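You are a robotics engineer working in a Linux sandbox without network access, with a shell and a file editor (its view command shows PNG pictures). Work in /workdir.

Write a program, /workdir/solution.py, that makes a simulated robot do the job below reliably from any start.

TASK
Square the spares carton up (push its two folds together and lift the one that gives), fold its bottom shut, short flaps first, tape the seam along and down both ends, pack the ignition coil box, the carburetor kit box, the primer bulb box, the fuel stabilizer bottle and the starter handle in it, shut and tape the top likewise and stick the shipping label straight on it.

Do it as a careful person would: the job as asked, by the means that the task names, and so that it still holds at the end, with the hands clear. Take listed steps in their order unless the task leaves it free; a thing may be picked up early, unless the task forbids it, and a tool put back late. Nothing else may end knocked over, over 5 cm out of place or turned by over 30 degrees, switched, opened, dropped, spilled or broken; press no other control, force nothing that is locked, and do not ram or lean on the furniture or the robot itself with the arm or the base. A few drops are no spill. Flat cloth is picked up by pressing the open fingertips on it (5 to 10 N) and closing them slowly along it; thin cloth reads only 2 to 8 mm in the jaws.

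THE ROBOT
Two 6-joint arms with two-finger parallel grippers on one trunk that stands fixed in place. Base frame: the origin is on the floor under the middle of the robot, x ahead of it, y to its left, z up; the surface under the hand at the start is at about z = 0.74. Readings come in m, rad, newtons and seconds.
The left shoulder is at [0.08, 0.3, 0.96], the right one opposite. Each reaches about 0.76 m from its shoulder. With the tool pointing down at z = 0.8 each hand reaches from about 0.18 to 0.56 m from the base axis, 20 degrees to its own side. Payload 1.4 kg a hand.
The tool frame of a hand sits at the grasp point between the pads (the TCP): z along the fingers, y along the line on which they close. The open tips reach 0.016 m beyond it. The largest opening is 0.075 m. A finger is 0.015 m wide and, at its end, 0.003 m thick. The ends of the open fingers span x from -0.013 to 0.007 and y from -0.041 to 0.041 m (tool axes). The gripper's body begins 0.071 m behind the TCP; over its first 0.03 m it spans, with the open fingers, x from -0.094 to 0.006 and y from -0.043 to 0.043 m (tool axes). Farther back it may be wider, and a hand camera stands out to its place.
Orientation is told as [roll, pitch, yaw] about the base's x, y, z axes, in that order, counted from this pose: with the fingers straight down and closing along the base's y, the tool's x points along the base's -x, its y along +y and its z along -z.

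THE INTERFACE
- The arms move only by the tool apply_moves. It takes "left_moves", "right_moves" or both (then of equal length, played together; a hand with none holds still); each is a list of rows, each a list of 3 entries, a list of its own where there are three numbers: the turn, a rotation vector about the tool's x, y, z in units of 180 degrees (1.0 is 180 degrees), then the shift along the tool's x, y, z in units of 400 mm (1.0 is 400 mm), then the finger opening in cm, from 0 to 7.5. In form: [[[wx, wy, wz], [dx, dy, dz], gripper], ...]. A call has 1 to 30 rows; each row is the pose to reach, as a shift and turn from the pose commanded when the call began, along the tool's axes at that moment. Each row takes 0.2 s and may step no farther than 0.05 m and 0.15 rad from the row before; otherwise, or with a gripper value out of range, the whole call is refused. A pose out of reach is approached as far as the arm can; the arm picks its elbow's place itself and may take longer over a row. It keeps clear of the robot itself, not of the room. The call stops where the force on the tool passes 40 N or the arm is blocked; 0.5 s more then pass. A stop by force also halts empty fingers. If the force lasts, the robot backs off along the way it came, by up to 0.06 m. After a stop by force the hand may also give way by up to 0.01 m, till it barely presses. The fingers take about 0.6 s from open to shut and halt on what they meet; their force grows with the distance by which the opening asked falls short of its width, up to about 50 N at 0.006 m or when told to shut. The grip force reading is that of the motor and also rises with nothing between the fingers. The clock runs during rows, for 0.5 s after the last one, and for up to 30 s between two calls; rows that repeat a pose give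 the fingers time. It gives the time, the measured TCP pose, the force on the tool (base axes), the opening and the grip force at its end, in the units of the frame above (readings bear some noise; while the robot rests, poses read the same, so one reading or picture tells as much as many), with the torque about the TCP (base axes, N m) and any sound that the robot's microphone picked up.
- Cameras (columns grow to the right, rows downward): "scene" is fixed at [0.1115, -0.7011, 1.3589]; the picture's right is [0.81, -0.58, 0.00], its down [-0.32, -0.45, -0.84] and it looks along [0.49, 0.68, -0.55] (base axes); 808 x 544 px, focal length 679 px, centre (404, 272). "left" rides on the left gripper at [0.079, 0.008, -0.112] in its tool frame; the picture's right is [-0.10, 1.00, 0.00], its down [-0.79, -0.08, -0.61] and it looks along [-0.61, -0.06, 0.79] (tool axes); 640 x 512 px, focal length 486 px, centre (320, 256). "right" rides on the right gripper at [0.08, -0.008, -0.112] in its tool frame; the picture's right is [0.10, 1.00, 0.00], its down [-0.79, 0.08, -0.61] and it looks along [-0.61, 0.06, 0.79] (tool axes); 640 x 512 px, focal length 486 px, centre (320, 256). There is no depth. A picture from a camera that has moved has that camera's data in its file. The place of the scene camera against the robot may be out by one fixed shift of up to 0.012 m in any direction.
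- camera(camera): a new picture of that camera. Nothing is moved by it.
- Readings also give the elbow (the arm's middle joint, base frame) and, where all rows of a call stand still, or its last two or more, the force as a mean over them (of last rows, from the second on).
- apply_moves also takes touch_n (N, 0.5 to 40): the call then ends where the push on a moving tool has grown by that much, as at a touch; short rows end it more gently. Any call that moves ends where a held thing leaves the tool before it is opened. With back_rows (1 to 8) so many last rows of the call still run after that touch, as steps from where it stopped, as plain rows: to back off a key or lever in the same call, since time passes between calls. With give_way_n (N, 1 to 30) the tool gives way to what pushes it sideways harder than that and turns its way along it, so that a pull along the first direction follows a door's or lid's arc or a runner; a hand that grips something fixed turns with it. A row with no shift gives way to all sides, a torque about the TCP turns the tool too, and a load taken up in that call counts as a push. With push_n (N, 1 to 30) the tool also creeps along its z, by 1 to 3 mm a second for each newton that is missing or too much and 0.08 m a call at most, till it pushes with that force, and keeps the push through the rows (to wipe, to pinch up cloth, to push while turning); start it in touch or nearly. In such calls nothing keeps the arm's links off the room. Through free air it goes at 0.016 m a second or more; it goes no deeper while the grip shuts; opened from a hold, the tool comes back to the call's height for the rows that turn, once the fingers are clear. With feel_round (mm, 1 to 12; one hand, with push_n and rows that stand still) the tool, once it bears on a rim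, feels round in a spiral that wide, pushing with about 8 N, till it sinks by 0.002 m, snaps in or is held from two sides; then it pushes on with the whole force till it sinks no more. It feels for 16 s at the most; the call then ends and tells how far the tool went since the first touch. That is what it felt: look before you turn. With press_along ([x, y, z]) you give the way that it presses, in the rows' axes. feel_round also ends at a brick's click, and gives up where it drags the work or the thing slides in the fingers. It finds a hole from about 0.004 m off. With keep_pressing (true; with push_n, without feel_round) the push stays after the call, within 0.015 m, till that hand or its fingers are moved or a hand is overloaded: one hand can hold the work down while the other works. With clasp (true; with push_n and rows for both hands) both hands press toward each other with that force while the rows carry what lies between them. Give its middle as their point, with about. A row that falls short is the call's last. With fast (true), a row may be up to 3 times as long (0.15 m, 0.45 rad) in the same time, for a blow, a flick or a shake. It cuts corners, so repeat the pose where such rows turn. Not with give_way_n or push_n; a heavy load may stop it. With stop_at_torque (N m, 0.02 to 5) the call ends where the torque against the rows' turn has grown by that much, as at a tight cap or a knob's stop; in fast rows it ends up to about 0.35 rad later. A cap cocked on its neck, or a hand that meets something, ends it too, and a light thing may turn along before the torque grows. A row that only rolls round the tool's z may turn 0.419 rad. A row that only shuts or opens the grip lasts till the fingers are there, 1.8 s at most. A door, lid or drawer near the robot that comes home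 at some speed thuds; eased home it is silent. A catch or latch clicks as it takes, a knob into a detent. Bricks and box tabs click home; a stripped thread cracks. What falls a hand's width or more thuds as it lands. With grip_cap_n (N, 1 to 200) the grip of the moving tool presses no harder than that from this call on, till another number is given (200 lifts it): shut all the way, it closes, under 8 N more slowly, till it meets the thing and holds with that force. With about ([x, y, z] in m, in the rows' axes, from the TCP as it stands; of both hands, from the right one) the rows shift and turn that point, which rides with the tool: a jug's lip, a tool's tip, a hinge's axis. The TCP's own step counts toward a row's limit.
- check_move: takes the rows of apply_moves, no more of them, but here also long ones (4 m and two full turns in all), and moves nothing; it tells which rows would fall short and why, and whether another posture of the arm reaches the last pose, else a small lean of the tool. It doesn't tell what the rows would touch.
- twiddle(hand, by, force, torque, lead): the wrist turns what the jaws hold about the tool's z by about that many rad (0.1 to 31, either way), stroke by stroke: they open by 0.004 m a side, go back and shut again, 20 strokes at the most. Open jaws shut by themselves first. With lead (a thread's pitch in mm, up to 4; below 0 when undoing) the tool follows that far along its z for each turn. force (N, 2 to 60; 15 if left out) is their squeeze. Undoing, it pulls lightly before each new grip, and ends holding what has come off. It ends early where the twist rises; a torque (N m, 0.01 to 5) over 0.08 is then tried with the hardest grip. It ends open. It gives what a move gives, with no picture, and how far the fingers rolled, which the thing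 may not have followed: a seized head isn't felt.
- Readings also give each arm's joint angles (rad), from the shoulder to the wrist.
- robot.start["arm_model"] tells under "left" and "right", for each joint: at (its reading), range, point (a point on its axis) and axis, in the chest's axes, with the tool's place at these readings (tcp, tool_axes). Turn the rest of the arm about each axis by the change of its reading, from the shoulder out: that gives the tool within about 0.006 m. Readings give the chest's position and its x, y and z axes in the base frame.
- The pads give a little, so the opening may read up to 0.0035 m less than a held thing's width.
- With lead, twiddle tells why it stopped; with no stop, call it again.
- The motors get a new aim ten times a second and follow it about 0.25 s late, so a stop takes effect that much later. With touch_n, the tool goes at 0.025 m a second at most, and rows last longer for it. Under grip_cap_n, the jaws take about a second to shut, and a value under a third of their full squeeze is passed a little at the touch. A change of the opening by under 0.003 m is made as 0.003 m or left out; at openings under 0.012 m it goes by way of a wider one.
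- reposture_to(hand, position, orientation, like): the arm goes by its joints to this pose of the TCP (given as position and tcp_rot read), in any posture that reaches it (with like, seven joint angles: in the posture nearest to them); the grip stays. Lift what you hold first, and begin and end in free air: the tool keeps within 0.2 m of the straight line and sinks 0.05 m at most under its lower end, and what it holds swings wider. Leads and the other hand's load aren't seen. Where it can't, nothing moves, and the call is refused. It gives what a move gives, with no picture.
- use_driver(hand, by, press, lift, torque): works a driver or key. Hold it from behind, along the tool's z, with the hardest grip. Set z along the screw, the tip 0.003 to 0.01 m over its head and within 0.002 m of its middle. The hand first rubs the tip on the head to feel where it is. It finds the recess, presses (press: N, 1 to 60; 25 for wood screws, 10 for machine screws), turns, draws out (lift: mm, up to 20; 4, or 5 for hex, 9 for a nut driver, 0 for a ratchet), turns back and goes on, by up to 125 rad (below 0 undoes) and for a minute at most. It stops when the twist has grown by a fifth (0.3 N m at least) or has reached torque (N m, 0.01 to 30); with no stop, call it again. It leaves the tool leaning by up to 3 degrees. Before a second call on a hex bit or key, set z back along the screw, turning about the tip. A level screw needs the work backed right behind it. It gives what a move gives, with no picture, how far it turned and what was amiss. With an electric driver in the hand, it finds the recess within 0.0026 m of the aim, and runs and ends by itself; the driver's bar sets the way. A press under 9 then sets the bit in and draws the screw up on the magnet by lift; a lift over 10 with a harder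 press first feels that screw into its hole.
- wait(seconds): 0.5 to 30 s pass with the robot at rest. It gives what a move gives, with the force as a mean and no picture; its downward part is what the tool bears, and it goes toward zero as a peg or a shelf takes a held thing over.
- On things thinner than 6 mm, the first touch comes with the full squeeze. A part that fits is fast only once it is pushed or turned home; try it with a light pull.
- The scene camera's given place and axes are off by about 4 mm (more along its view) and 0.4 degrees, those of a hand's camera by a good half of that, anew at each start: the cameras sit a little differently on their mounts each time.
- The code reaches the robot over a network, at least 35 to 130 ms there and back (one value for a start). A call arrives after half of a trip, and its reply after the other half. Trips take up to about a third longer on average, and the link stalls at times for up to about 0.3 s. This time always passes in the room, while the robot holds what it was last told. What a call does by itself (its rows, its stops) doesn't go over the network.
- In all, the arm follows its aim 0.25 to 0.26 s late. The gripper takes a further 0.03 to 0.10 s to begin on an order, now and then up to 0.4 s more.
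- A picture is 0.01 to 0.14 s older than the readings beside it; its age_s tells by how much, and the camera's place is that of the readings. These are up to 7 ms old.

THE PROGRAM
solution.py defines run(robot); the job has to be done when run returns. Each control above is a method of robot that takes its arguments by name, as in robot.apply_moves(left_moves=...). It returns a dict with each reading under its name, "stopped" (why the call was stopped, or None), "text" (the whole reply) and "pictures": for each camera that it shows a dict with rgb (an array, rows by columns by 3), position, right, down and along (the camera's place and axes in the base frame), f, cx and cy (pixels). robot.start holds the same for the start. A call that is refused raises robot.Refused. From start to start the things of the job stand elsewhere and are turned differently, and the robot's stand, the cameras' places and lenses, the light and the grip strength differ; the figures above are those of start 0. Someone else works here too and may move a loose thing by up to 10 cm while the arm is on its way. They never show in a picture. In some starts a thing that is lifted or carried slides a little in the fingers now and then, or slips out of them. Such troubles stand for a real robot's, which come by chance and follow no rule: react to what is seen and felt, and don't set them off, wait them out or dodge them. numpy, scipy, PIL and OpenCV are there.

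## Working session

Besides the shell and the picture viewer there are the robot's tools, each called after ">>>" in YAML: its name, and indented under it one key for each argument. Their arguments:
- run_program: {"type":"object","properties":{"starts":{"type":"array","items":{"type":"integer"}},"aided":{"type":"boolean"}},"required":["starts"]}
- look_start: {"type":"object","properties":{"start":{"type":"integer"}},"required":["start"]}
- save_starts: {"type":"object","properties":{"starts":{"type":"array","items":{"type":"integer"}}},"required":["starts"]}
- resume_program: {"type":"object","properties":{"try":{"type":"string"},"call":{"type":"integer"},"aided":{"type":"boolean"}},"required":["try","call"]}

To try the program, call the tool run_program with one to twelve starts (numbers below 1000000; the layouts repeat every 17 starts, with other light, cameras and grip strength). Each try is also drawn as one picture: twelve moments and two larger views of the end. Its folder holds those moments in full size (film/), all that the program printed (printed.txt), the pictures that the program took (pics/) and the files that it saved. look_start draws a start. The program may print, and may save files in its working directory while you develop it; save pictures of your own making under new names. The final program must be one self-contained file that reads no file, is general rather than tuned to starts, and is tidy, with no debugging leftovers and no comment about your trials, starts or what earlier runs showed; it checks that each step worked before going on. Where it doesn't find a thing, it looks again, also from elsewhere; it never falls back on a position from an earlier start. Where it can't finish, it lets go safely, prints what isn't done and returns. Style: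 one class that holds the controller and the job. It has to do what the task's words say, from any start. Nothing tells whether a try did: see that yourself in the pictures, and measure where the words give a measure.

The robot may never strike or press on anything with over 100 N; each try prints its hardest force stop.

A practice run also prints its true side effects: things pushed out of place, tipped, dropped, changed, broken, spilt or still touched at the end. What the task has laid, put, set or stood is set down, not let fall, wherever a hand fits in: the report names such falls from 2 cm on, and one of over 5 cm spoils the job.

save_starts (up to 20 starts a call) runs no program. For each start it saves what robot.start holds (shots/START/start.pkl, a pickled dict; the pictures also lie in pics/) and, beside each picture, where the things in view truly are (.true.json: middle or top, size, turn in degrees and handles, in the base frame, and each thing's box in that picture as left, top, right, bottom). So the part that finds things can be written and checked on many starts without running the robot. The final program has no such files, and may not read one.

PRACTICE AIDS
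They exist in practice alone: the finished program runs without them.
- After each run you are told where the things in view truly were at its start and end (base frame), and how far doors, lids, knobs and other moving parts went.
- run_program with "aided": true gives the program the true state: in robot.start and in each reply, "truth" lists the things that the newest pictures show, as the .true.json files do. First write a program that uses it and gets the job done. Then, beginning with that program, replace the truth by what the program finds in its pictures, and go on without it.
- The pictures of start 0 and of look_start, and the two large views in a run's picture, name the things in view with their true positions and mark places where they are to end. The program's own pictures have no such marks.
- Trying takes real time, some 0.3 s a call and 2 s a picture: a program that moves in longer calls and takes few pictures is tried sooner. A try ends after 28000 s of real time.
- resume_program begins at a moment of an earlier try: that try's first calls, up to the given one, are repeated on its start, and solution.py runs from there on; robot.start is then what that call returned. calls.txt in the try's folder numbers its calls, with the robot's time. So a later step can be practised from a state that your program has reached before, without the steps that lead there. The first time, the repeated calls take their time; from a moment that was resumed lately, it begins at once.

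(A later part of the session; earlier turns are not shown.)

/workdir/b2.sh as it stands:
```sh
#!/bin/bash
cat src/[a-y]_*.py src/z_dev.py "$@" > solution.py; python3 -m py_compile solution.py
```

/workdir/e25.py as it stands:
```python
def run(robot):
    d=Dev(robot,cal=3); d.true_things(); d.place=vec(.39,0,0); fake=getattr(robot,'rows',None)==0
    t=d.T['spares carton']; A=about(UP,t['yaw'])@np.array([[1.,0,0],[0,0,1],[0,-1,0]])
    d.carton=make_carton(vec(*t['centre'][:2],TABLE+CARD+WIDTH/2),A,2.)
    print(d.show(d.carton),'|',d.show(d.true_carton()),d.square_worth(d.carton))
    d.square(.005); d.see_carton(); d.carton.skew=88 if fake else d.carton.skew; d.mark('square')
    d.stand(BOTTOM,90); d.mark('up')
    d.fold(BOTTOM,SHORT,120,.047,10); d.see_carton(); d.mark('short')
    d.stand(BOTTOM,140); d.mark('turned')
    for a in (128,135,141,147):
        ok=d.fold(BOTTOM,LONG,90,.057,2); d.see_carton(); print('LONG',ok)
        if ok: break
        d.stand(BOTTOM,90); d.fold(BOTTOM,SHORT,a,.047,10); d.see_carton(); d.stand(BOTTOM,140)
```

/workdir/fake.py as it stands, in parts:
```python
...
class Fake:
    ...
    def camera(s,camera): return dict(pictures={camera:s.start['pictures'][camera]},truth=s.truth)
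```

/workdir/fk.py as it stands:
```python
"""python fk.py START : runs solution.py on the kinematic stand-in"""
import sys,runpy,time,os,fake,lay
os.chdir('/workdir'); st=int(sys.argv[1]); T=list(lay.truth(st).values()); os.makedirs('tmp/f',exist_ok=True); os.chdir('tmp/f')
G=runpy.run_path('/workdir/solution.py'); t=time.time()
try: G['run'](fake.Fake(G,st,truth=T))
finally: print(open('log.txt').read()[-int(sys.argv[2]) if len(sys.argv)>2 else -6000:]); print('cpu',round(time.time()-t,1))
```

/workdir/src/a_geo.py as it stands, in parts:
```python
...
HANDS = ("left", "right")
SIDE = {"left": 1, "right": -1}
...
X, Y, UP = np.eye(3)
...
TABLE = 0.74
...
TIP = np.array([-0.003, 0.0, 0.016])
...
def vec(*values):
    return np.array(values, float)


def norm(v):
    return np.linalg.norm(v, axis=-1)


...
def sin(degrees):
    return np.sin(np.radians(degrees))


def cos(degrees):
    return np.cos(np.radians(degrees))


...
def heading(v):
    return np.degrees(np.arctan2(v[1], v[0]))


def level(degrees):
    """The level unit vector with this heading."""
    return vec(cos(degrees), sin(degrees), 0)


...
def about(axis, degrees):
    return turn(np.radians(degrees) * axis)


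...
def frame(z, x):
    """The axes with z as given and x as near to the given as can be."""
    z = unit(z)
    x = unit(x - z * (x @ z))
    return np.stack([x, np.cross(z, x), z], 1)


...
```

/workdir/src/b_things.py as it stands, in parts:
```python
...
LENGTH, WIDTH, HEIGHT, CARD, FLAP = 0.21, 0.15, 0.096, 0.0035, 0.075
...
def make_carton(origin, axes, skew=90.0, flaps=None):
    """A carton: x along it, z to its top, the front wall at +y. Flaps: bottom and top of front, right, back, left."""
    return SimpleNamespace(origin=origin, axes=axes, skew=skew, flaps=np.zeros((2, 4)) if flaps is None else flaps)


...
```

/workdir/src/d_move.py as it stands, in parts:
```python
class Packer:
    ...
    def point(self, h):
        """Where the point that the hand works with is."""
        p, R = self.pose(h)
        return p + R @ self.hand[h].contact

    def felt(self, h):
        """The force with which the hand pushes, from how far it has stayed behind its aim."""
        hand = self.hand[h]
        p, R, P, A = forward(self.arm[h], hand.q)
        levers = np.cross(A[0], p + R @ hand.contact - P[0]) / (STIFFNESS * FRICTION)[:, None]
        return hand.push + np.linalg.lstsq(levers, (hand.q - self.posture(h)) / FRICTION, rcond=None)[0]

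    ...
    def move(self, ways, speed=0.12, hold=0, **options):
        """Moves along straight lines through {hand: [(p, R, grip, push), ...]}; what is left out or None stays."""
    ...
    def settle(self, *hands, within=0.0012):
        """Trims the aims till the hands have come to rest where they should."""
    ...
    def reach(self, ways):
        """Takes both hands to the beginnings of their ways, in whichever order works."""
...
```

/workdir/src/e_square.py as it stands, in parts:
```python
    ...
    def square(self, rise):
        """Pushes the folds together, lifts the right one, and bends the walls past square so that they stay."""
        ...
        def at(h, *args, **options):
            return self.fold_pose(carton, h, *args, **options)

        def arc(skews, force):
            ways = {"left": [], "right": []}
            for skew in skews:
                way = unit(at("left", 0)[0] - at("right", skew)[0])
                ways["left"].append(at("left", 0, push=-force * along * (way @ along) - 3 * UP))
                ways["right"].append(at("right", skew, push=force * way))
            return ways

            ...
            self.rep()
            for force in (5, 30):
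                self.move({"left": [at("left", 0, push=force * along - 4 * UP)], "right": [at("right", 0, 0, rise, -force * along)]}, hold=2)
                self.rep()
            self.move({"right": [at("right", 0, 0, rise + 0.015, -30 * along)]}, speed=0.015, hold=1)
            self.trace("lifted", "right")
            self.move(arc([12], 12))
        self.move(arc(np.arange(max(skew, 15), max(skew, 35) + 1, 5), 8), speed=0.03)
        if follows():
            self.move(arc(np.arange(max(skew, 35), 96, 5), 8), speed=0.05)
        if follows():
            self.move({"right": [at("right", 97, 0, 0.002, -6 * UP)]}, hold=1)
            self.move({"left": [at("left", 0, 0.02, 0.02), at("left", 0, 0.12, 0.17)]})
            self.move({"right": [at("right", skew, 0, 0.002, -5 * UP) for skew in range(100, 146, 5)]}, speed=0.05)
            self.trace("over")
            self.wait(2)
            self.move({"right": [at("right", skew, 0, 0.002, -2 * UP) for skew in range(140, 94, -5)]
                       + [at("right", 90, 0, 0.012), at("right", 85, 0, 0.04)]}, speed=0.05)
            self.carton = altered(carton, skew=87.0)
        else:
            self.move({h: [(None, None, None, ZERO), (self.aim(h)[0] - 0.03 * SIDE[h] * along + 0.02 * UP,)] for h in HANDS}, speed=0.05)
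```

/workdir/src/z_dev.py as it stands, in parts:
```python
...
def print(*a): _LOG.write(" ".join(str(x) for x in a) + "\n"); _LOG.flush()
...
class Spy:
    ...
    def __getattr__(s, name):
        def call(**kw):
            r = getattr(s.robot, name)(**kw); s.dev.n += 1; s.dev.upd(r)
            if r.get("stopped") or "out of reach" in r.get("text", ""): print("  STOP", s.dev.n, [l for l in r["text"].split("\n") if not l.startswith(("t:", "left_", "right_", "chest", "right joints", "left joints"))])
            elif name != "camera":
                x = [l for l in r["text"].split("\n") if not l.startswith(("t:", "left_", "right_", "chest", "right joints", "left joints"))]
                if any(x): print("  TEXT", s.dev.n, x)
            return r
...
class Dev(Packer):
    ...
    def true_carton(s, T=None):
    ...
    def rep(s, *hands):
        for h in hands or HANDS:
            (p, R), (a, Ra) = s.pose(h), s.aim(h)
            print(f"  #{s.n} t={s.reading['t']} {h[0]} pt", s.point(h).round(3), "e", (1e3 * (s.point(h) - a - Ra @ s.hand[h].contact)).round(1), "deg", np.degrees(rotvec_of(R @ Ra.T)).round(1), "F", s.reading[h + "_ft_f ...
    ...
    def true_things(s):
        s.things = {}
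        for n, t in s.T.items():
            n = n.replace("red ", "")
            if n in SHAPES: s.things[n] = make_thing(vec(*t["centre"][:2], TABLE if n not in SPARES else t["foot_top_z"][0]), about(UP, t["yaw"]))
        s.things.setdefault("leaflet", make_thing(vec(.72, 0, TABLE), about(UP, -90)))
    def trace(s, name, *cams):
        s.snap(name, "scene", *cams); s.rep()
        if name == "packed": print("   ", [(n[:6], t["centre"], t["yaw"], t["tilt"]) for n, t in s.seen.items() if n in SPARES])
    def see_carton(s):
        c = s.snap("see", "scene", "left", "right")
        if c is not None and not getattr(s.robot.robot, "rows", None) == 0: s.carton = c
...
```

```bash
cd /workdir; head -32 runs/041_start3/log.txt | cut -c1-220; grep -A30 "^table" runs/012_start3/log.txt | cut -c1-200 | head -50
```

```text
at [0.357 0.124 0.818] x -76.0 z [0.97 0.24 0.  ] skew 2 bot [0 0 0 0] top [0 0 0 0] | at [0.357 0.123 0.819] x -76.5 z [0.97 0.23 0.  ] skew 2 bot [0 0 0 0] top [? ? 0 ?] 1.157431266706415
  #4 t=7.3 l pt [0.324 0.241 0.74 ] e [-3.9  1.   0.1] deg [0.4 0.6 0.1] F [-0.9, 2.7, 7.5] w 0.0 36.4 cmd [2. 0. 1.] [-0.  -0.7 -0.3]
  #4 t=7.3 r pt [ 0.419 -0.139  0.739] e [-3.1 -1.  -3. ] deg [-0.7  0.1  0. ] F [-0.8, -1.6, 5.1] w 0.0 37.6 cmd [6. 2. 1.] [ 0.2 -1.8  0.1]
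  #8 t=11.4 l pt [0.325 0.24  0.74 ] e [-6.1 11.7  0.5] deg [1.  1.6 1.4] F [-2.0, 9.2, 13.2] w 0.0 36.4 cmd [-4. -1. -1.] [-1.7  0.7  0.3]
  #8 t=11.4 r pt [ 0.421 -0.13   0.743] e [ 0.2  0.1 -0.3] deg [ 0.2  0.2 -0.3] F [-0.2, -0.1, -1.7] w 0.0 37.7 cmd [-5.  1. -3.] [ 0.5  1.7 -0.7]
  #9 t=12.9 l pt [0.327 0.232 0.74 ] e [-3.6  3.3  0.2] deg [0.9 0.6 0.3] F [-2.2, 8.1, 7.8] w 0.0 36.7 cmd [3. 1. 1.] [ 0.  -0.8 -0.1]
  #9 t=12.9 r pt [ 0.418 -0.116  0.748] e [-1.3 10.1  4.8] deg [2.4 0.4 0.3] F [1.3, -2.7, -0.3] w 0.0 38.3 cmd [-8. -2. -7.] [-0.3  1.8  0.4]
  #10 t=16.1 l pt [0.325 0.231 0.74 ] e [-5.6  2.7 -0.4] deg [0.7 0.8 0.2] F [-6.8, 31.7, 7.7] w 0.0 36.1 cmd [-5.  3. -2.] [0.7 1.5 0.5]
  #10 t=16.1 r pt [ 0.42  -0.115  0.751] e [ 1.1 11.   7.2] deg [ 2.8  0.  -0.1] F [8.3, -27.5, 0.5] w 0.0 37.6 cmd [-7. -0. -7.] [-1.4  2.2  0. ]
== lifted #13 at [0.356 0.129 0.819] x -75.6 z [0.97 0.25 0.  ] skew 12 bot [0 0 0 0] top [0 ? ? 0]
  #13 t=17.9 l pt [0.326 0.23  0.74 ] e [-5.   1.5 -0.3] deg [0.5 0.5 0.1] F [-7.8, 30.1, 4.9] w 0.0 36.3 cmd [5. 3. 2.] [ 0.3 -1.1  0.6]
  #13 t=17.9 r pt [ 0.42  -0.113  0.776] e [ 0.5 12.9 17.7] deg [3.5 0.3 0. ] F [6.8, -26.9, 4.4] w 0.0 37.7 cmd [ -2.  -5. -15.] [-2.7 -0.3 -0. ]
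   follows: r 0.1116 skew 52 [-0.  -0.5 -0.8]
   follows: r 0.1116 skew 52 [-0.  -0.5 -0.8]
== see #19 at [0.361 0.102 0.819] x -73.5 z [0.96 0.28 0.  ] skew 2 bot [? 0 0 0] top [0 0 0 0]
MARK square call 20 t 27.0
   carry plan -90 90 -inf
   carry plan 0 90 1.27
== see #28 at [0.361 0.102 0.819] x -73.5 z [ 0.96  0.28 -0.  ] skew 2 bot [0 0 0 0] top [0 0 ? 0]
   carry plan -90 90 -inf
   carry plan 0 90 1.27
== see #36 at [0.361 0.102 0.819] x -73.5 z [ 0.96  0.28 -0.  ] skew 2 bot [0 0 0 0] top [0 0 ? 0]
   carry plan -90 90 -inf
   carry plan 0 90 1.27
== see #44 at [0.361 0.102 0.819] x -73.5 z [ 0.96  0.28 -0.  ] skew 2 bot [0 0 0 0] top [0 0 ? 0]
   carry plan -90 90 -inf
   carry plan 0 90 1.27
== see #52 at [0.361 0.102 0.819] x -73.5 z [ 0.96  0.28 -0.  ] skew 2 bot [0 0 0 0] top [0 0 ? 0]
   carry plan -90 90 -inf
   carry plan 0 90 1.27
== see #60 at [0.361 0.102 0.819] x -73.5 z [ 0.96  0.28 -0.  ] skew 2 bot [0 0 0 0] top [0 0 ? 0]
   carry plan -90 90 -inf
table 0.7395734048276342 0.7376301010793809
e 0.003526576513589119
e 0.0015456426960109848
e 0.0005664608552815587
 #14 t=15.2 l p [0.324 0.243 0.754] e [-1.7  6.3  0.3] deg [1.3 0.4 0.9] F [-1.5, 10.3, 7.1] w 0.0 q [-0.13  0.53  2.32  0.24  1.04  0.17]
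 #14 t=15.2 r p [ 0.411 -0.121  0.761] e [-7.9 13.4 -0.1] deg [2.7 1.9 0.3] F [1.8, -2.8, -0.8] w 0.0 q [ 0.25  0.86  1.6   0.66  0.99 -0.01]
dz 0.0005547486028658621 0.010402466989323234
 #15 t=18.8 l p [0.325 0.236 0.755] e [-0.5 -0.6  1.8] deg [ 0.1 -0.1 -0.1] F [-6.3, 28.7, 4.3] w 0.0 q [-0.11  0.53  2.32  0.23  1.02  0.17]
 #15 t=18.8 r p [ 0.409 -0.116  0.765] e [-9.7 19.1  3.9] deg [3.6 2.1 0.2] F [6.1, -26.3, -0.5] w 0.0 q [ 0.26  0.85  1.61  0.65  0.97 -0.  ]
dz 0.0022197282569386134 0.014541725592139954
 #16 t=20.6 r p [ 0.409 -0.114  0.787] e [-9.4 20.9 10.9] deg [4.1 3.1 0.2] F [5.8, -25.7, 3.5] w 0.0 q [ 0.26  0.82  1.57  0.74  0.96 -0.  ]
dz 0.002375510655133639 0.03659116006561747
== z5 #17 carton [0.355, 0.131, 0.742] -77.0 0  kbf=0 kw=168 lbf=0 ltf=0 lw=11 rbf=0 rtf=0 rw=11
MARK open call 18
 #19 t=24.3 l p [0.325 0.239 0.754] e [ 0.6 -4.4  0.5] deg [-0.4 -0.5 -0.4] F [-1.9, 8.2, 0.7] w 0.0 q [-0.13  0.54  2.32  0.23  1.01  0.14]
 #19 t=24.3 r p [ 0.41  -0.118  0.789] e [-5.8  6.9  2.1] deg [1.8 1.9 0.1] F [4.0, -11.2, 1.6] w 0.0 q [0.26 0.8  1.59 0.73 1.   0.01]
== a12 #20 carton [0.355, 0.131, 0.742] -76.0 0  kbf=0 kw=167 lbf=0 ltf=0 lw=12 rbf=0 rtf=0 rw=12
 #21 t=25.6 l p [0.324 0.241 0.754] e [ 0.6 -2.4  0.4] deg [-0.4 -0.5 -0.2] F [-1.5, 5.0, 0.9] w 0.0 q [-0.13  0.54  2.32  0.23  1.01  0.14]
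 #21 t=25.6 r p [ 0.411 -0.118  0.791] e [-4.4  5.1 -2.9] deg [ 0.9  1.4 -0.1] F [2.2, -6.4, -0.4] w 0.0 q [0.26 0.79 1.59 0.73 1.02 0.02]
== a15 #22 carton [0.355, 0.132, 0.743] -76.0 0  kbf=0 kw=167 lbf=0 ltf=0 lw=12 rbf=0 rtf=0 rw=12
 #25 t=29.2 l p [0.324 0.241 0.754] e [ 0.2 -2.7  0.1] deg [-0.5 -0.4 -0.2] F [-1.4, 5.4, 2.4] w 0.0 q [-0.13  0.54  2.32  0.23  1.01  0.14]
 #25 t=29.2 r p [ 0.411 -0.112  0.825] e [-0.5 -3.4 -5.8] deg [-0.5  0.4 -0.2] F [2.9, -8.0, 0.5] w 0.0 q [0.29 0.71 1.56 0.81 1.05 0.04]
== a30 #26 carton [0.356, 0.133, 0.752] -76.0 6  kbf=0 kw=167 lbf=0 ltf=0 lw=12 rbf=0 rtf=0 rw=12
 #29 t=32.8 l p [0.324 0.241 0.754] e [ 0.2 -2.4  0.1] deg [-0.5 -0.5 -0.3] F [-1.5, 4.9, 1.6] w 0.0 q [-0.13  0.54  2.32  0.23  1.01  0.14]
 #29 t=32.8 r p [ 0.403 -0.082  0.858] e [-3.2  2.9 -3.7] deg [-0.1  0.6  0.3] F [1.0, -5.1, 3.1] w 0.0 q [0.36 0.66 1.51 0.88 1.04 0.12]
== a45 #30 carton [0.355, 0.132, 0.742] -76.0 0  kbf=0 kw=136 lbf=0 ltf=0 lw=43 rbf=0 rtf=0 rw=43
 #33 t=36.4 l p [0.325 0.241 0.754] e [ 0.8 -2.1  0.2] deg [-0.6 -0.8 -0.3] F [-0.7, 5.1, 2.1] w 0.0 q [-0.14  0.54  2.32  0.23  1.    0.13]
 #33 t=36.4 r p [ 0.394 -0.048  0.886] e [-4.4  6.9  0.9] deg [0.9 1.1 0.2] F [2.1, -3.0, 3.5] w 0.0 q [0.44 0.63 1.44 0.92 1.03 0.21]
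== a60 #34 carton [0.355, 0.131, 0.742] -76.0 0  kbf=0 kw=117 fbf=0 lbf=0 ltf=0 lw=62 rbf=0 rtf=0 rw=62
 #37 t=40.1 l p [0.325 0.241 0.754] e [ 0.7 -1.9 -0. ] deg [-0.7 -0.8 -0.2] F [-0.4, 3.7, 2.8] w 0.0 q [-0.14  0.54  2.32  0.22  1.    0.13]
 #37 t=40.1 r p [ 0.383 -0.006  0.902] e [-7.  14.2  1.8] deg [2.1 0.7 1.1] F [0.7, -2.8, 1.6] w 0.0 q [0.53 0.63 1.38 0.92 1.02 0.3 ]
```

```bash
cd /workdir; python3 - <<'E'
s=open('src/e_square.py').read()
i=s.index("        def arc(skews, force):"); j=s.index("        if follows():\n            self.move({\"right\": [at(\"right\", 97")
s=s[:i]+'''        def arc(skews, force=None):
            ways = {"left": [], "right": []}
            for skew in skews:
                wall = along * cos(skew) + UP * sin(skew)
                push = 2 * np.cross(np.cross(along, UP), wall) - wall * np.interp(skew, [15, 45, 90], [30, 17, 8])
                ways["left"].append(at("left", 0, slack["left"], push=-along * (push @ along) - 3 * UP))
                ways["right"].append(at("right", skew, slack["right"], push=push))
            return ways

        def follows():
            hinge = self.point("left") + (LENGTH + 0.006 + sum(slack.values())) * along + 0.0015 * UP
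            spot = self.point("right") - hinge
            print("   follows: r %.4f skew %.0f" % (norm(spot), np.degrees(np.arctan2(spot[2], spot @ along))), self.felt("right").round(1))
            return abs(norm(spot) - WIDTH) < 0.011

        skew, slack = carton.skew if carton.skew > 10 else 0, dict.fromkeys(HANDS, 0.0)
        self.reach({h: [at(h, skew, 0.015, 0.03)] for h in HANDS})
        self.move({h: [at(h, skew, 0.012, 0.006)] for h in HANDS}, speed=0.06)
        self.move({"left": [at("left", 0, 0.012, push=-3 * UP)], "right": [at("right", skew, 0.012, push=-3 * UP * (skew == 0))]},
                  speed=0.03, hold=2)
        self.rep()
        if not skew:
            rise += self.point("right")[2] - TABLE - 0.0015
            self.move({"left": [at("left", 0, push=2 * along - 3 * UP)], "right": [at("right", 0, 0.006, rise)]}, speed=0.03, hold=1)
            self.settle("right", within=0.0008)
            self.rep()
            self.move({"left": [(None, None, None, 4 * along - 3 * UP)], "right": [at("right", 0, -0.014, rise)]}, speed=0.02, hold=1)
            self.rep()
            for h in HANDS:
                p, R = at(h, 0)[:2]
                slack[h] = np.clip(SIDE[h] * (p + R @ TIP - self.point(h)) @ along, -0.014, 0.014)
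            print("   slack", slack)
            self.move({"left": [at("left", 0, slack["left"], push=32 * along - 3 * UP)],
                       "right": [at("right", 0, slack["right"], rise, -32 * along)]}, hold=1)
            self.rep()
            self.move({"right": [at("right", 0, slack["right"], rise + 0.015, -32 * along)]}, speed=0.015, hold=1)
            self.trace("lifted", "right")
        self.move(arc(np.arange(max(skew, 10), max(skew, 40) + 1, 5)), speed=0.04)
        self.trace("40", "right")
        if follows():
            self.move(arc(np.arange(max(skew, 40), 96, 5)), speed=0.06)
'''+s[j:]
s=s.replace("def arc(skews, force=None)","def arc(skews)").replace('at("right", 97, 0, 0.002','at("right", 97, slack["right"], 0.002').replace('at("right", skew, 0, 0.002','at("right", skew, slack["right"], 0.002')
open('src/e_square.py','w').write(s)
s=open('e25.py').read()
s=s.replace("d.square(.005); d.see_carton();","""for rise in (.007,.0045,.0095):
        d.square(rise); d.see_carton()
        if d.carton.skew>70: break
    assert fake or d.carton.skew>70;""")
open('e25.py','w').write(s)
E
./b2.sh e25.py; python3 fk.py 3 30000 2>&1| tail -3
```

```text
LONG True

cpu 11.0
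```

>>> run_program:
  starts: [3]
  aided: true

```text
start 3: the program crashed; ended at 76 s after 60 calls; force stops 1, the hardest at 40 N; side effects: none; picture: runs/042_start3/film.png
truly, at the start (base frame, m): spares carton middle [0.357, 0.124, 0.742], turned -76.0 degrees; ignition coil box middle [0.568, 0.298, 0.758], turned -24.0 degrees; spares carton inside top [0.316, 0.114, 0.818], turned -76.0 degrees; carburetor kit box middle [0.275, 0.443, 0.752], turned 23.0 degrees; primer bulb box middle [0.443, 0.494, 0.756], turned -74.0 degrees; fuel stabilizer bottle middle [0.397, 0.355, 0.753], turned -61.0 degrees; starter handle middle [0.289, 0.322, 0.75], turned -93.0 degrees; shipping label middle [0.549, -0.338, 0.815], turned -63.0 degrees; spares carton back bottom flap middle [0.308, -0.042, 0.751], turned to 0.0 degrees (shut 90.0, open 0.0); spares carton right bottom flap middle [0.319, -0.071, 0.744], turned to -0.0 degrees (shut 90.0, open 0.0); spares carton front bottom flap middle [0.273, 0.103, 0.742], turned to 0.0 degrees (shut 90.0, open 0.0); spares carton back wall middle [0.392, -0.022, 0.751], turned to 178.0 degrees (shut 90.0, open 0.0); spares carton left bottom flap middle [0.27, 0.134, 0.748], turned to 0.0 degrees (shut 90.0, open 0.0); spares carton right wall middle [0.399, -0.052, 0.744], turned to 2.0 degrees (shut 90.0, open 0.0); spares carton left wall middle [0.35, 0.153, 0.748], turned to 2.0 degrees (shut 90.0, open 0.0); spares carton back top flap middle [0.476, -0.002, 0.751], turned to 0.0 degrees (shut 90.0, open 0.0)
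truly, at the end (base frame, m): spares carton middle [0.416, 0.052, 0.745], turned -69.0 degrees; ignition coil box middle [0.568, 0.298, 0.758], turned -24.0 degrees; spares carton inside top [0.377, 0.034, 0.822], turned -69.0 degrees; carburetor kit box middle [0.275, 0.443, 0.752], turned 23.0 degrees; primer bulb box middle [0.443, 0.494, 0.756], turned -74.0 degrees; fuel stabilizer bottle middle [0.397, 0.355, 0.753], turned -61.0 degrees; starter handle middle [0.289, 0.322, 0.75], turned -93.0 degrees; shipping label middle [0.549, -0.338, 0.815], turned -63.0 degrees; spares carton left wall middle [0.405, 0.08, 0.753], turned to 2.0 degrees (shut 90.0, open 0.0); spares carton left bottom flap middle [0.328, 0.05, 0.753], turned to 0.0 degrees (shut 90.0, open 0.0); spares carton right wall middle [0.481, -0.116, 0.742], turned to 2.0 degrees (shut 90.0, open 0.0); spares carton back wall middle [0.47, -0.088, 0.749], turned to 178.0 degrees (shut 90.0, open 0.0); spares carton left top flap middle [0.481, 0.11, 0.753], turned to 0.1 degrees (shut 90.0, open 0.0); spares carton right top flap middle [0.558, -0.086, 0.742], turned to 0.0 degrees (shut 90.0, open 0.0); spares carton back bottom flap middle [0.39, -0.119, 0.749], turned to 0.0 degrees (shut 90.0, open 0.0); spares carton front bottom flap middle [0.335, 0.021, 0.745], turned to 0.2 degrees (shut 90.0, open 0.0)
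truly, parts that move: spares carton back bottom flap turns from 90 (shut) to 0 (open) degrees: 0 at the start, 0 to 0 on the way, 0 at the end; spares carton right bottom flap turns from 90 (shut) to 0 (open) degrees: -0 at the start, -0 to -0 on the way, 0 at the end; spares carton front bottom flap turns from 90 (shut) to 0 (open) degrees: 0 at the start, 0 to 0.2 on the way, 0.2 at the end; spares carton back wall turns from 90 (shut) to 0 (open) degrees: 178 at the start, 171.9 to 178 on the way, 178 at the end; spares carton left bottom flap turns from 90 (shut) to 0 (open) degrees: 0 at the start, 0 to 0 on the way, 0 at the end; spares carton right wall turns from 90 (shut) to 0 (open) degrees: 2 at the start, 2 to 8.1 on the way, 2 at the end; spares carton left wall turns from 90 (shut) to 0 (open) degrees: 2 at the start, 2 to 8.1 on the way, 2 at the end; spares carton back top flap turns from 90 (shut) to 0 (open) degrees: 0 at the start, 0 to 0 on the way, 0 at the end
Traceback (most recent call last):
  File "solution.py", line 1239, in run
    assert fake or d.carton.skew>70; d.carton.skew=88 if fake else d.carton.skew; d.mark('square')
           ^^^^^^^^^^^^^^^^^^^^^^^^
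AssertionError
```

```bash
cd /workdir; d=$(ls -d runs/* | sort | tail -1); cut -c1-130 $d/log.txt | head -120
```

```text
at [0.357 0.124 0.818] x -76.0 z [0.97 0.24 0.  ] skew 2 bot [0 0 0 0] top [0 0 0 0] | at [0.357 0.123 0.819] x -76.5 z [0.97 0.23
  #4 t=7.3 l pt [0.325 0.241 0.74 ] e [-2.6  0.9 -0.2] deg [0.3 0.4 0. ] F [-1.0, 2.5, 5.5] w 0.0 36.4 cmd [ 4. -0.  2.] [-0.3 -1.
  #4 t=7.3 r pt [ 0.418 -0.139  0.738] e [-4.6 -0.6 -3.3] deg [-0.4  0.7 -0. ] F [-1.1, -1.7, 4.0] w 0.0 37.6 cmd [6. 2. 0.] [ 0.5
  #8 t=11.4 l pt [0.326 0.24  0.74 ] e [-5.1 11.2  0. ] deg [1.3 1.4 1.4] F [-3.1, 11.2, 13.4] w 0.0 37.1 cmd [ 1. -2. -1.] [-1.6 
  #8 t=11.4 r pt [ 0.42  -0.132  0.746] e [-0.5  0.5  1.2] deg [ 0.1  0.1 -0.3] F [0.5, 0.5, -0.9] w 0.0 37.9 cmd [-12.  -2.  -6.]
  #9 t=13.2 l pt [0.329 0.228 0.74 ] e [-1.5 -0.9  0.4] deg [ 0.5  0.  -0.1] F [-0.6, 2.3, 1.1] w 0.0 36.3 cmd [4. 3. 4.] [ 0.5 -0
  #9 t=13.2 r pt [ 0.421 -0.119  0.747] e [ 4.8 -6.5  1.4] deg [-0.4 -0.6 -0.2] F [1.2, -1.6, -0.7] w 0.0 38.3 cmd [-10.  -1.  -4.
   slack {'left': np.float64(-0.000599084055308962), 'right': np.float64(-0.006572839815244233)}
  #10 t=16.5 l pt [0.328 0.227 0.74 ] e [-3.3 -0.9 -0.1] deg [0.2 0.2 0. ] F [-6.5, 29.3, 4.7] w 0.0 36.6 cmd [-0.  7. -6.] [ 2.6 
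  #10 t=16.5 r pt [ 0.429 -0.117  0.756] e [11.2  2.5 10.8] deg [ 1.4 -1.7  0.6] F [7.4, -28.9, 1.6] w 0.0 38.1 cmd [  1.  -0. -10
  STOP 11 ['stops so far: 1, the hardest at 40 N', 'stopped in row 6 (right hand): the force on the tool passed its limit at 40 N 
== lifted #13 at [0.365 0.127 0.818] x -67.0 z [ 0.92  0.39 -0.  ] skew 2 bot [0 0 0 0] top [? ? ? 0]
  #13 t=18.5 l pt [0.325 0.228 0.742] e [ 0. -0.  0.] deg [0. 0. 0.] F [-0.7, 0.8, 1.1] w 0.0 36.3 cmd [ 4. -0. -1.] [ 0.  -1.2 -0
  #13 t=18.5 r pt [ 0.433 -0.105  0.791] e [ 0. -0.  0.] deg [0. 0. 0.] F [1.1, 0.3, -0.5] w 0.0 37.6 cmd [-8.  1.  1.] [ 0.2  2.1
  TEXT 14 ['stops so far: 1, the hardest at 40 N']
== 40 #16 at [0.373 0.112 0.819] x -67.6 z [ 0.92  0.38 -0.  ] skew 2 bot [? 0 0 0] top [0 ? ? 0]
  #16 t=24.2 l pt [0.351 0.177 0.771] e [ 19.7 -50.9  30.6] deg [-15.   -4.   -1.2] F [-1.4, -1.0, 0.8] w 0.0 36.5 cmd [13. -3.  2
  #16 t=24.2 r pt [ 0.381 -0.031  0.838] e [-28.4  54.9  -0.1] deg [10.4  6.1  2. ] F [1.9, 0.4, -0.3] w 0.0 37.8 cmd [-13.   4.  
   follows: r 0.0690 skew 90 [ 0.4 -3.1 -1. ]
   follows: r 0.0690 skew 90 [ 0.4 -3.1 -1. ]
  TEXT 17 ['stops so far: 1, the hardest at 40 N']
== see #20 at [0.373 0.112 0.819] x -67.5 z [0.92 0.38 0.  ] skew 2 bot [0 0 0 0] top [0 ? ? 0]
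  TEXT 21 ['stops so far: 1, the hardest at 40 N']
  TEXT 22 ['stops so far: 1, the hardest at 40 N']
  TEXT 23 ['stops so far: 1, the hardest at 40 N']
  TEXT 24 ['stops so far: 1, the hardest at 40 N']
  #24 t=33.5 l pt [0.326 0.217 0.741] e [-0.7 -5.5  0.5] deg [-1.2  0.3  0.4] F [-1.1, 2.6, 7.4] w 0.0 36.8 cmd [ 5. -5.  0.] [-1.
  #24 t=33.5 r pt [ 0.47  -0.128  0.738] e [-6.1  9.6 -3.2] deg [ 1.8  1.  -0.7] F [0.9, 0.0, 2.6] w 0.0 38.2 cmd [-8.  8.  3.] [ 
  TEXT 25 ['stops so far: 1, the hardest at 40 N']
  TEXT 26 ['stops so far: 1, the hardest at 40 N']
  TEXT 27 ['stops so far: 1, the hardest at 40 N']
  TEXT 28 ['stops so far: 1, the hardest at 40 N']
  #28 t=37.6 l pt [0.332 0.208 0.741] e [ 1.  -3.6  0.5] deg [-1.3 -0.1  0.6] F [-3.9, 2.9, 5.0] w 0.0 36.5 cmd [16. -0.  3.] [-1.
  #28 t=37.6 r pt [ 0.474 -0.132  0.743] e [0.8 0.6 0.5] deg [-0.  -0.2  0. ] F [-0.5, 0.3, -1.1] w 0.0 37.7 cmd [-4. 10. -5.] [ 3
  TEXT 29 ['stops so far: 1, the hardest at 40 N']
  #29 t=39.4 l pt [0.335 0.204 0.74 ] e [ 3.5 -7.3  0.1] deg [-1.4 -0.3  0.3] F [-3.9, 4.6, 5.1] w 0.0 36.6 cmd [12. -4.  1.] [-1.
  #29 t=39.4 r pt [ 0.476 -0.125  0.748] e [  9.8 -11.7   4.7] deg [-0.9 -1.7  0.1] F [4.1, -2.2, -1.2] w 0.0 38.2 cmd [-27.   7. 
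   slack {'left': np.float64(-0.008141175731049333), 'right': np.float64(0.0005079953679439542)}
  TEXT 30 ['stops so far: 1, the hardest at 40 N']
  #30 t=42.7 l pt [0.336 0.2   0.739] e [ 1.8 -4.1 -1.1] deg [-1.8 -0.3  1.1] F [-12.6, 30.7, 1.5] w 0.0 35.9 cmd [-1. -1.  5.] [-
  #30 t=42.7 r pt [ 0.485 -0.128  0.763] e [13.4 -0.8 20.1] deg [ 0.6 -2.8  1.2] F [10.4, -28.5, 3.3] w 0.0 38.0 cmd [ 7. 10.  3.]
  STOP 31 ['stops so far: 2, the hardest at 40 N', 'stopped in row 1 (right hand): the arm was blocked; the commanded pose is now 
== lifted #33 at [0.38  0.102 0.819] x -66.5 z [ 0.92  0.4  -0.  ] skew 3 bot [? 0 0 0] top [? 0 0 0]
  #33 t=43.4 l pt [0.341 0.201 0.741] e [-0. -0. -0.] deg [0. 0. 0.] F [-0.2, 1.6, 0.2] w 0.0 37.0 cmd [ 0. -4.  2.] [-1.2 -0.2 -0
  #33 t=43.4 r pt [ 0.482 -0.128  0.757] e [ 0.  0. -0.] deg [0. 0. 0.] F [0.8, 0.9, -0.7] w 0.0 38.0 cmd [-5. -4.  1.] [-0.6  1.2
  TEXT 34 ['stops so far: 2, the hardest at 40 N']
== 40 #36 at [0.391 0.079 0.819] x -66.8 z [0.92 0.39 0.  ] skew 4 bot [0 0 0 0] top [0 ? 0 0]
  #36 t=49.2 l pt [0.364 0.161 0.776] e [ 29.8 -43.1  36.1] deg [-12.6  -8.6  -3.2] F [0.9, -0.6, 0.6] w 0.0 36.8 cmd [-0. -5.  3.
  #36 t=49.2 r pt [ 0.415 -0.028  0.84 ] e [-42.5  66.8   2.2] deg [12.4 11.4  0.9] F [1.6, 0.2, -0.3] w 0.0 38.6 cmd [-12.   8.  
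   follows: r 0.0688 skew 103 [ 2.  -4.8 -2.3]
   follows: r 0.0688 skew 103 [ 2.  -4.8 -2.3]
  TEXT 37 ['stops so far: 2, the hardest at 40 N']
== see #40 at [0.391 0.079 0.819] x -66.8 z [ 0.92  0.39 -0.  ] skew 4 bot [0 0 0 0] top [? 0 0 0]
  TEXT 41 ['stops so far: 2, the hardest at 40 N']
  TEXT 42 ['stops so far: 2, the hardest at 40 N']
  TEXT 43 ['stops so far: 2, the hardest at 40 N']
  TEXT 44 ['stops so far: 2, the hardest at 40 N']
  #44 t=57.6 l pt [0.34  0.186 0.741] e [-3.8 -3.5  0.5] deg [-0.9  0.1  0.4] F [-0.8, 3.4, 7.9] w 0.0 36.5 cmd [-2. -5.  0.] [-1.
  #44 t=57.6 r pt [ 0.49  -0.154  0.744] e [-7.  14.8  2.1] deg [ 4.1  2.  -1.6] F [1.3, -1.0, 4.5] w 0.0 38.0 cmd [-12.  13.   2.
  TEXT 45 ['stops so far: 2, the hardest at 40 N']
  TEXT 46 ['stops so far: 2, the hardest at 40 N']
  TEXT 47 ['stops so far: 2, the hardest at 40 N']
  TEXT 48 ['stops so far: 2, the hardest at 40 N']
  #48 t=61.9 l pt [0.35  0.172 0.741] e [ 2.2 -6.5  1.2] deg [-1.2 -0.8  0.1] F [-0.8, 0.9, 0.8] w 0.0 36.1 cmd [ 1. -5.  5.] [-2.
  #48 t=61.9 r pt [ 0.495 -0.162  0.756] e [-0.   1.3  2.4] deg [ 0.1  0.1 -0.1] F [0.8, -0.3, -0.5] w 0.0 38.3 cmd [-16.  14.  -2
  TEXT 49 ['stops so far: 2, the hardest at 40 N']
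  #49 t=63.6 l pt [0.356 0.167 0.744] e [  7.6 -11.2   4.2] deg [-2.3 -2.  -0.2] F [0.1, 0.0, -0.2] w 0.0 36.4 cmd [-3. -3.  3.] [
  #49 t=63.6 r pt [ 0.493 -0.146  0.754] e [ 5.9 -1.   0.9] deg [ 0.1 -1.5  0.2] F [4.3, 1.4, -0.2] w 0.0 37.9 cmd [-38.   2.  -5.
   slack {'left': np.float64(-0.013338708314050596), 'right': np.float64(-0.010811454719983661)}
  TEXT 50 ['stops so far: 2, the hardest at 40 N']
  #50 t=67.0 l pt [0.411 0.077 0.833] e [ 57.3 -89.1  92.6] deg [-24.5 -18.5  -9.8] F [-0.4, 0.7, -0.7] w 0.0 36.7 cmd [ 0. -1.  4
  #50 t=67.0 r pt [ 0.417 -0.021  0.832] e [-71.5 127.   78.5] deg [23.8 18.5 -0.1] F [0.2, -0.2, -0.2] w 0.0 37.8 cmd [ 2. 10. 21
  TEXT 51 ['stops so far: 2, the hardest at 40 N']
== lifted #53 at [0.417 0.05  0.822] x -68.7 z [0.93 0.36 0.  ] skew 2 bot [0 ? 0 0] top [0 ? 0 0]
  #53 t=68.8 l pt [0.411 0.077 0.833] e [ 57.3 -89.1  92.6] deg [-24.5 -18.5  -9.8] F [0.2, 0.4, -0.8] w 0.0 36.3 cmd [-3. -1.  3.
  #53 t=68.8 r pt [ 0.415 -0.022  0.845] e [-72.7 125.7  76.8] deg [23.4 19.7 -0.4] F [-2.6, 0.0, -1.1] w 0.0 37.7 cmd [ 8.  8. 16
  TEXT 54 ['stops so far: 2, the hardest at 40 N']
== 40 #56 at [0.417 0.05  0.822] x -68.7 z [0.93 0.36 0.  ] skew 2 bot [0 ? 0 0] top [0 ? 0 0]
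  #56 t=72.3 l pt [0.399 0.114 0.789] e [ 45.8 -52.7  49.5] deg [-13.4 -11.8  -3.9] F [0.6, -0.5, -0.4] w 0.0 37.0 cmd [ 3. -7. 11
  #56 t=72.3 r pt [ 0.444 -0.058  0.833] e [-29.8  57.5  -4.5] deg [8.3 6.7 2.7] F [-1.4, -0.2, -0.3] w 0.0 37.4 cmd [1. 8. 3.] [ 
   follows: r 0.0523 skew 111 [ 0.1  0.5 -1.9]
   follows: r 0.0523 skew 111 [ 0.1  0.5 -1.9]
  TEXT 57 ['stops so far: 2, the hardest at 40 N']
== see #60 at [0.417 0.05  0.822] x -68.7 z [0.93 0.36 0.  ] skew 2 bot [0 ? 0 0] top [0 0 0 0]
```

```bash
cd /workdir; sed -i 's/if not l.startswith(("t:", "left_", "right_", "chest", "right joints", "left joints"))\]$/if not l.startswith(("t:", "left_", "right_", "chest", "right joints", "left joints", "stops so far"))]/' src/z_dev.py
cat > e26.py <<'E'
def run(robot):
    d=Dev(robot,cal=3); d.true_things(); fake=getattr(robot,'rows',None)==0
    t=d.T['spares carton']; A=about(UP,t['yaw'])@np.array([[1.,0,0],[0,0,1],[0,-1,0]])
    d.carton=make_carton(vec(*t['centre'][:2],TABLE+CARD+WIDTH/2),A,2.)
    for lean,rise in ((66,.007),(66,.0045),(66,.0095),(66,.002)):
        c=d.carton; along=level(heading(c.axes[:,0])); across=np.cross(UP,along); foot=(c.origin+c.axes[:,1]*WIDTH/2)*vec(1,1,0)+TABLE*UP
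        R={h:frame(SIDE[h]*along*cos(l)-UP*sin(l),-across) for h,l in (('left',60),('right',lean))}
        tip={'left':foot-.108*along,'right':foot+.258*along+.0013*UP}; off={h:np.zeros(3) for h in HANDS}
        def at(h,gap=0,up=0,F=0,dn=0): return tip[h]+off[h]-SIDE[h]*gap*along+up*UP-R[h]@TIP,R[h],0,SIDE[h]*F*along-dn*UP
        def rep(n,look=False):
            s=''
            if look:
                robot_=d.robot.camera(camera='scene'); s='skew %.1f tilt %s'%(d.true_carton().skew,d.T['spares carton'].get('tilt'))
            print(n,*[f"{h[0]} {(1e3*np.array([along,across,UP])@(d.point(h)-tip[h])).round(1)} F {(np.array([along,across,UP])@d.reading[h+'_ft_force']).round(1)}" for h in HANDS],s)
        print('TRIAL',lean,rise)
        d.reach({h:[at(h,.015,.03)] for h in HANDS}); d.move({h:[at(h,.012,.006)] for h in HANDS},speed=.06); d.settle(*HANDS); rep('free')
        d.move({h:[at(h,.012,-.001,0,1.5)] for h in HANDS},speed=.02,hold=1); rep('touch1.5')
        d.move({h:[at(h,.012,0,0,4)] for h in HANDS},speed=.02,hold=1); rep('touch4')
        d.move({'left':[at('left',0,0,2,3)],'right':[at('right',.006,rise)]},speed=.03,hold=1); d.settle('right',within=.0008); rep('up')
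        d.move({'left':[at('left',0,0,4,3)],'right':[at('right',-.014,rise)]},speed=.02,hold=1); rep('contact')
        for h in HANDS: off[h]+=along*((d.point(h)-tip[h])@along)
        for F,up in ((8,0),(12,0),(12,.004),(12,.008),(16,.008),(20,.008),(24,.008),(28,.008)):
            if not d.move({'left':[at('left',0,0,F,3)],'right':[at('right',0,rise+up,F)]},speed=.02,hold=1): break
            rep(f'F{F} up{up}',True)
            e=d.point('right')-tip['right']-(rise+up)*UP; off['right']-=.35*(e-along*(e@along))
            if (d.point('right')-d.point('left'))@along<.345 and not fake or d.true_carton().skew>6: break
        d.move({'left':[at('left',0,0,6,3)],'right':[at('right',0,rise,6)]},speed=.03); d.move({h:[at(h,0,rise),at(h,.02,.01)] for h in HANDS},speed=.04)
        d.see_carton(); d.carton.skew=2
E
./b2.sh e26.py; python3 fk.py 3 30000 2>&1| tail -3
```

```text
== see #120 at [0.357 0.123 0.819] x -76.5 z [0.97 0.23 0.  ] skew 2 bot [0 0 0 0] top [? ? 0 ?]

cpu 0.7
```

>>> run_program:
  starts: [3]
  aided: true

```text
start 3: the program ran to its end; ended at 93 s after 102 calls; force stops 0; side effects: none; picture: runs/043_start3/film.png
truly, at the start (base frame, m): spares carton middle [0.357, 0.124, 0.742], turned -76.0 degrees; ignition coil box middle [0.568, 0.298, 0.758], turned -24.0 degrees; spares carton inside top [0.316, 0.114, 0.818], turned -76.0 degrees; carburetor kit box middle [0.275, 0.443, 0.752], turned 23.0 degrees; primer bulb box middle [0.443, 0.494, 0.756], turned -74.0 degrees; fuel stabilizer bottle middle [0.397, 0.355, 0.753], turned -61.0 degrees; starter handle middle [0.289, 0.322, 0.75], turned -93.0 degrees; shipping label middle [0.549, -0.338, 0.815], turned -63.0 degrees; spares carton back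 bottom flap middle [0.308, -0.042, 0.751], turned to 0.0 degrees (shut 90.0, open 0.0); spares carton right bottom flap middle [0.319, -0.071, 0.744], turned to -0.0 degrees (shut 90.0, open 0.0); spares carton front bottom flap middle [0.273, 0.103, 0.742], turned to 0.0 degrees (shut 90.0, open 0.0); spares carton back wall middle [0.392, -0.022, 0.751], turned to 178.0 degrees (shut 90.0, open 0.0); spares carton left bottom flap middle [0.27, 0.134, 0.748], turned to 0.0 degrees (shut 90.0, open 0.0); spares carton right wall middle [0.399, -0.052, 0.744], turned to 2.0 degrees (shut 90.0, open 0.0); spares carton left wall middle [0.35, 0.153, 0.748], turned to 2.0 degrees (shut 90.0, open 0.0); spares carton back top flap middle [0.476, -0.002, 0.751], turned to 0.0 degrees (shut 90.0, open 0.0)
truly, at the end (base frame, m): spares carton middle [0.369, 0.078, 0.742], turned -79.0 degrees; ignition coil box middle [0.568, 0.298, 0.758], turned -24.0 degrees; spares carton inside top [0.328, 0.07, 0.818], turned -79.0 degrees; carburetor kit box middle [0.275, 0.443, 0.752], turned 23.0 degrees; fuel stabilizer bottle middle [0.397, 0.355, 0.753], turned -61.0 degrees; starter handle middle [0.289, 0.322, 0.75], turned -93.0 degrees; shipping label middle [0.549, -0.338, 0.815], turned -63.0 degrees; spares carton right wall middle [0.403, -0.099, 0.744], turned to 2.0 degrees (shut 90.0, open 0.0); spares carton left wall middle [0.364, 0.107, 0.748], turned to 2.0 degrees (shut 90.0, open 0.0); spares carton left bottom flap middle [0.283, 0.092, 0.748], turned to 0.0 degrees (shut 90.0, open 0.0); spares carton back wall middle [0.397, -0.07, 0.751], turned to 178.0 degrees (shut 90.0, open 0.0); spares carton right bottom flap middle [0.322, -0.115, 0.744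], turned to 0.0 degrees (shut 90.0, open 0.0); spares carton left top flap middle [0.445, 0.123, 0.748], turned to 0.0 degrees (shut 90.0, open 0.0); red tape gun middle [0.399, -0.364, 0.769], turned 82.0 degrees; spares carton back top flap middle [0.482, -0.054, 0.751], turned to 0.0 degrees (shut 90.0, open 0.0); spares carton back bottom flap middle [0.313, -0.086, 0.751], turned to 0.0 degrees (shut 90.0, open 0.0)
truly, parts that move: spares carton back bottom flap turns from 90 (shut) to 0 (open) degrees: 0 at the start, 0 to 0 on the way, 0 at the end; spares carton right bottom flap turns from 90 (shut) to 0 (open) degrees: -0 at the start, -0 to -0 on the way, 0 at the end; spares carton front bottom flap turns from 90 (shut) to 0 (open) degrees: 0 at the start, 0 to 0.1 on the way, 0.1 at the end; spares carton back wall turns from 90 (shut) to 0 (open) degrees: 178 at the start, 173.9 to 178 on the way, 178 at the end; spares carton left bottom flap turns from 90 (shut) to 0 (open) degrees: 0 at the start, 0 to 0 on the way, 0 at the end; spares carton right wall turns from 90 (shut) to 0 (open) degrees: 2 at the start, 2 to 6.1 on the way, 2 at the end; spares carton left wall turns from 90 (shut) to 0 (open) degrees: 2 at the start, 2 to 6.1 on the way, 2 at the end; spares carton back top flap turns from 90 (shut) to 0 (open) degrees: 0 at the start, 0 to 0 on the way, 0 at the end
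```

```bash
cd /workdir; d=$(ls -d runs/* | sort | tail -1); cut -c1-150 $d/log.txt | head -70
```

```text
TRIAL 66 0.007
free l [-11.5  -1.5   4.7] F [ 0.3 -1.4  0. ] r [11.2 -1.4  4.7] F [ 0.4 -0.5  0.6] 
touch1.5 l [-11.1   2.3   0.3] F [-1.6  1.   2.6] r [11.1 -1.3 -1.9] F [0.3 0.2 0.3] 
touch4 l [-11.4   2.3   0.5] F [-0.9 -0.1  2.9] r [12.1 -1.6 -3.1] F [0.1 1.  2.5] 
up l [3.2 1.6 0.7] F [ 0.   0.6 -0.2] r [4.7 0.1 8.7] F [-0.  -1.7 -0.5] 
contact l [4.4 2.7 1.2] F [-1.3  0.2  0.7] r [-5.7  3.6  8.7] F [ 0.3  0.9 -0.5] 
F8 up0 l [23.   2.2  8.1] F [-0.5 -0.4  0.8] r [-33.    1.9  20.4] F [-0.5 -0.8  0.2] skew 2.0 tilt 2
== see #20 at [0.362 0.103 0.819] x -76.6 z [0.97 0.23 0.  ] skew 2 bot [? 0 0 0] top [? ? 0 0]
TRIAL 66 0.0045
free l [-11.5   0.2   5.8] F [ 0.4 -1.3 -0.7] r [11.2 -1.5  4.7] F [ 0.4 -1.1  0.5] 
touch1.5 l [-12.7  -1.6  -0. ] F [-1.7 -2.   6.7] r [11.7  0.8  0.2] F [ 0.1 -0.4  0.5] 
touch4 l [-13.2  -0.7   0.4] F [-0.6 -0.5  3.3] r [13.5  1.2 -1.2] F [-0.8  0.7  0.9] 
up l [0.9 4.5 0.9] F [-0.6 -0.6  0.1] r [4.9 1.8 5.2] F [-0.7  0.7 -0.4] 
contact l [3.6 7.5 0.9] F [-1.4  0.  -0.5] r [-4.5  5.7  3.7] F [3.  0.7 0. ] 
F8 up0 l [4.  7.8 0.5] F [-9.1 -0.9  3. ] r [-2.9  7.7  6.7] F [ 6.6 -0.2 -0.8] skew 2.0 tilt 0
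F12 up0 l [3.8 7.1 0.2] F [-13.4  -0.3   2.9] r [-3.1  6.4  4.5] F [10.8  1.6 -0.5] skew 2.0 tilt 0
F12 up0.004 l [3.8 7.1 0.2] F [-13.9  -0.7   3.9] r [-3.3  2.8  7.7] F [11.4  1.6 -0.9] skew 3.4 tilt 0
F12 up0.008 l [3.8 7.1 0.2] F [-15.   -1.3   3.6] r [-3.5  3.1 11.5] F [10.4  0.7 -0.5] skew 4.9 tilt 0
F16 up0.008 l [3.8 6.4 0. ] F [-16.5   0.7   4. ] r [-3.2  2.5 14.8] F [14.8  1.1  0.3] skew 6.1 tilt 0
== see #48 at [0.361 0.101 0.819] x -77.0 z [0.97 0.23 0.  ] skew 2 bot [? 0 ? 0] top [? ? 0 0]
TRIAL 66 0.0095
free l [-11.    0.6   5.9] F [-0.1  1.   0.4] r [11.7 -1.1  4.8] F [-1.2 -0.9  0.3] 
touch1.5 l [-11.9  -2.8  -0.1] F [-2.8 -0.3  6.3] r [13.4  2.  -0.7] F [ 0.1 -0.1  1. ] 
touch4 l [-11.2  -2.1   0.4] F [-0.4 -0.1  3. ] r [14.3  1.1 -2.9] F [-0.6 -1.7  2.6] 
up l [-10.8  -1.9   0.4] F [-9.  -0.6  9.4] r [ 5.3 -0.1 10.6] F [0.5 1.3 0.3] 
contact l [6.8 4.7 1.7] F [-0.9 -0.6  1.3] r [-15.1   3.9  10.4] F [ 0.5  1.5 -0.9] 
F8 up0 l [26.4  7.7  8.2] F [ 0.5 -0.4  0.8] r [-50.9  -1.5  21.4] F [-0.4  1.5 -0.9] skew 2.0 tilt 2
== see #68 at [0.368 0.078 0.819] x -78.5 z [0.98 0.2  0.  ] skew 2 bot [? 0 0 0] top [? ? 0 0]
TRIAL 66 0.002
free l [-12.5  -1.8   4.9] F [-0.1  0.5 -0.1] r [12.2 -0.6  4. ] F [-0.3  1.4  0.8] 
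touch1.5 l [-13.7   0.1   0.2] F [-1.1 -1.6  3.8] r [14.7 -0.  -2.2] F [-0.7  1.2  1.3] 
touch4 l [-13.9   1.1   0.7] F [ 1.8 -0.5  1.9] r [16.6 -0.3 -3.4] F [-1.2  1.3  3.6] 
up l [0.8 7.1 1.5] F [-0.9 -0.4  0.6] r [5.7 0.2 1.8] F [-0.2 -0.1 -1.1] 
contact l [3.4 8.1 1.5] F [-2.6 -0.3 -0.2] r [-4.8  1.9  4.2] F [ 4.4  1.2 -0.9] 
F8 up0 l [3.2 7.7 0.8] F [-7.8 -0.1  1.8] r [-4.  5.  9.] F [ 8.1  0.2 -0.9] skew 2.0 tilt 1
F12 up0 l [3.1 7.  0.7] F [-13.3   0.3   2.8] r [-4.2  2.7  5.3] F [10.1  1.3 -0.5] skew 2.4 tilt 0
F12 up0.004 l [2.8 7.1 0.5] F [-13.9  -0.6   3.2] r [-3.9  0.2  6.3] F [10.   2.1 -1.1] skew 2.6 tilt 0
F12 up0.008 l [2.8 7.1 0.5] F [-12.9  -0.3   3.3] r [-3.9  0.4  9.7] F [10.5  1.3 -1.3] skew 3.8 tilt 0
F16 up0.008 l [2.7 6.6 0.2] F [-16.7  -0.8   1.4] r [-4.4  0.9 11.4] F [14.9  0.5  0.2] skew 4.4 tilt 0
F20 up0.008 l [3.  6.5 0.3] F [-20.5  -1.4   2.2] r [-4.2  0.3 12. ] F [19.4  1.3  0.3] skew 4.8 tilt 0
F24 up0.008 l [ 2.7  5.7 -0. ] F [-22.9  -1.1   0.8] r [-4.1 -0.2 11.7] F [23.3  0.2  0.1] skew 4.8 tilt 0
F28 up0.008 l [ 2.3  5.2 -0.3] F [-28.5  -0.    0.5] r [-5.1 -0.4 11. ] F [26.8 -0.4  1.7] skew 4.7 tilt 0
== see #102 at [0.369 0.077 0.819] x -79.2 z [0.98 0.19 0.  ] skew 2 bot [? 0 0 0] top [? ? 0 0]
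```

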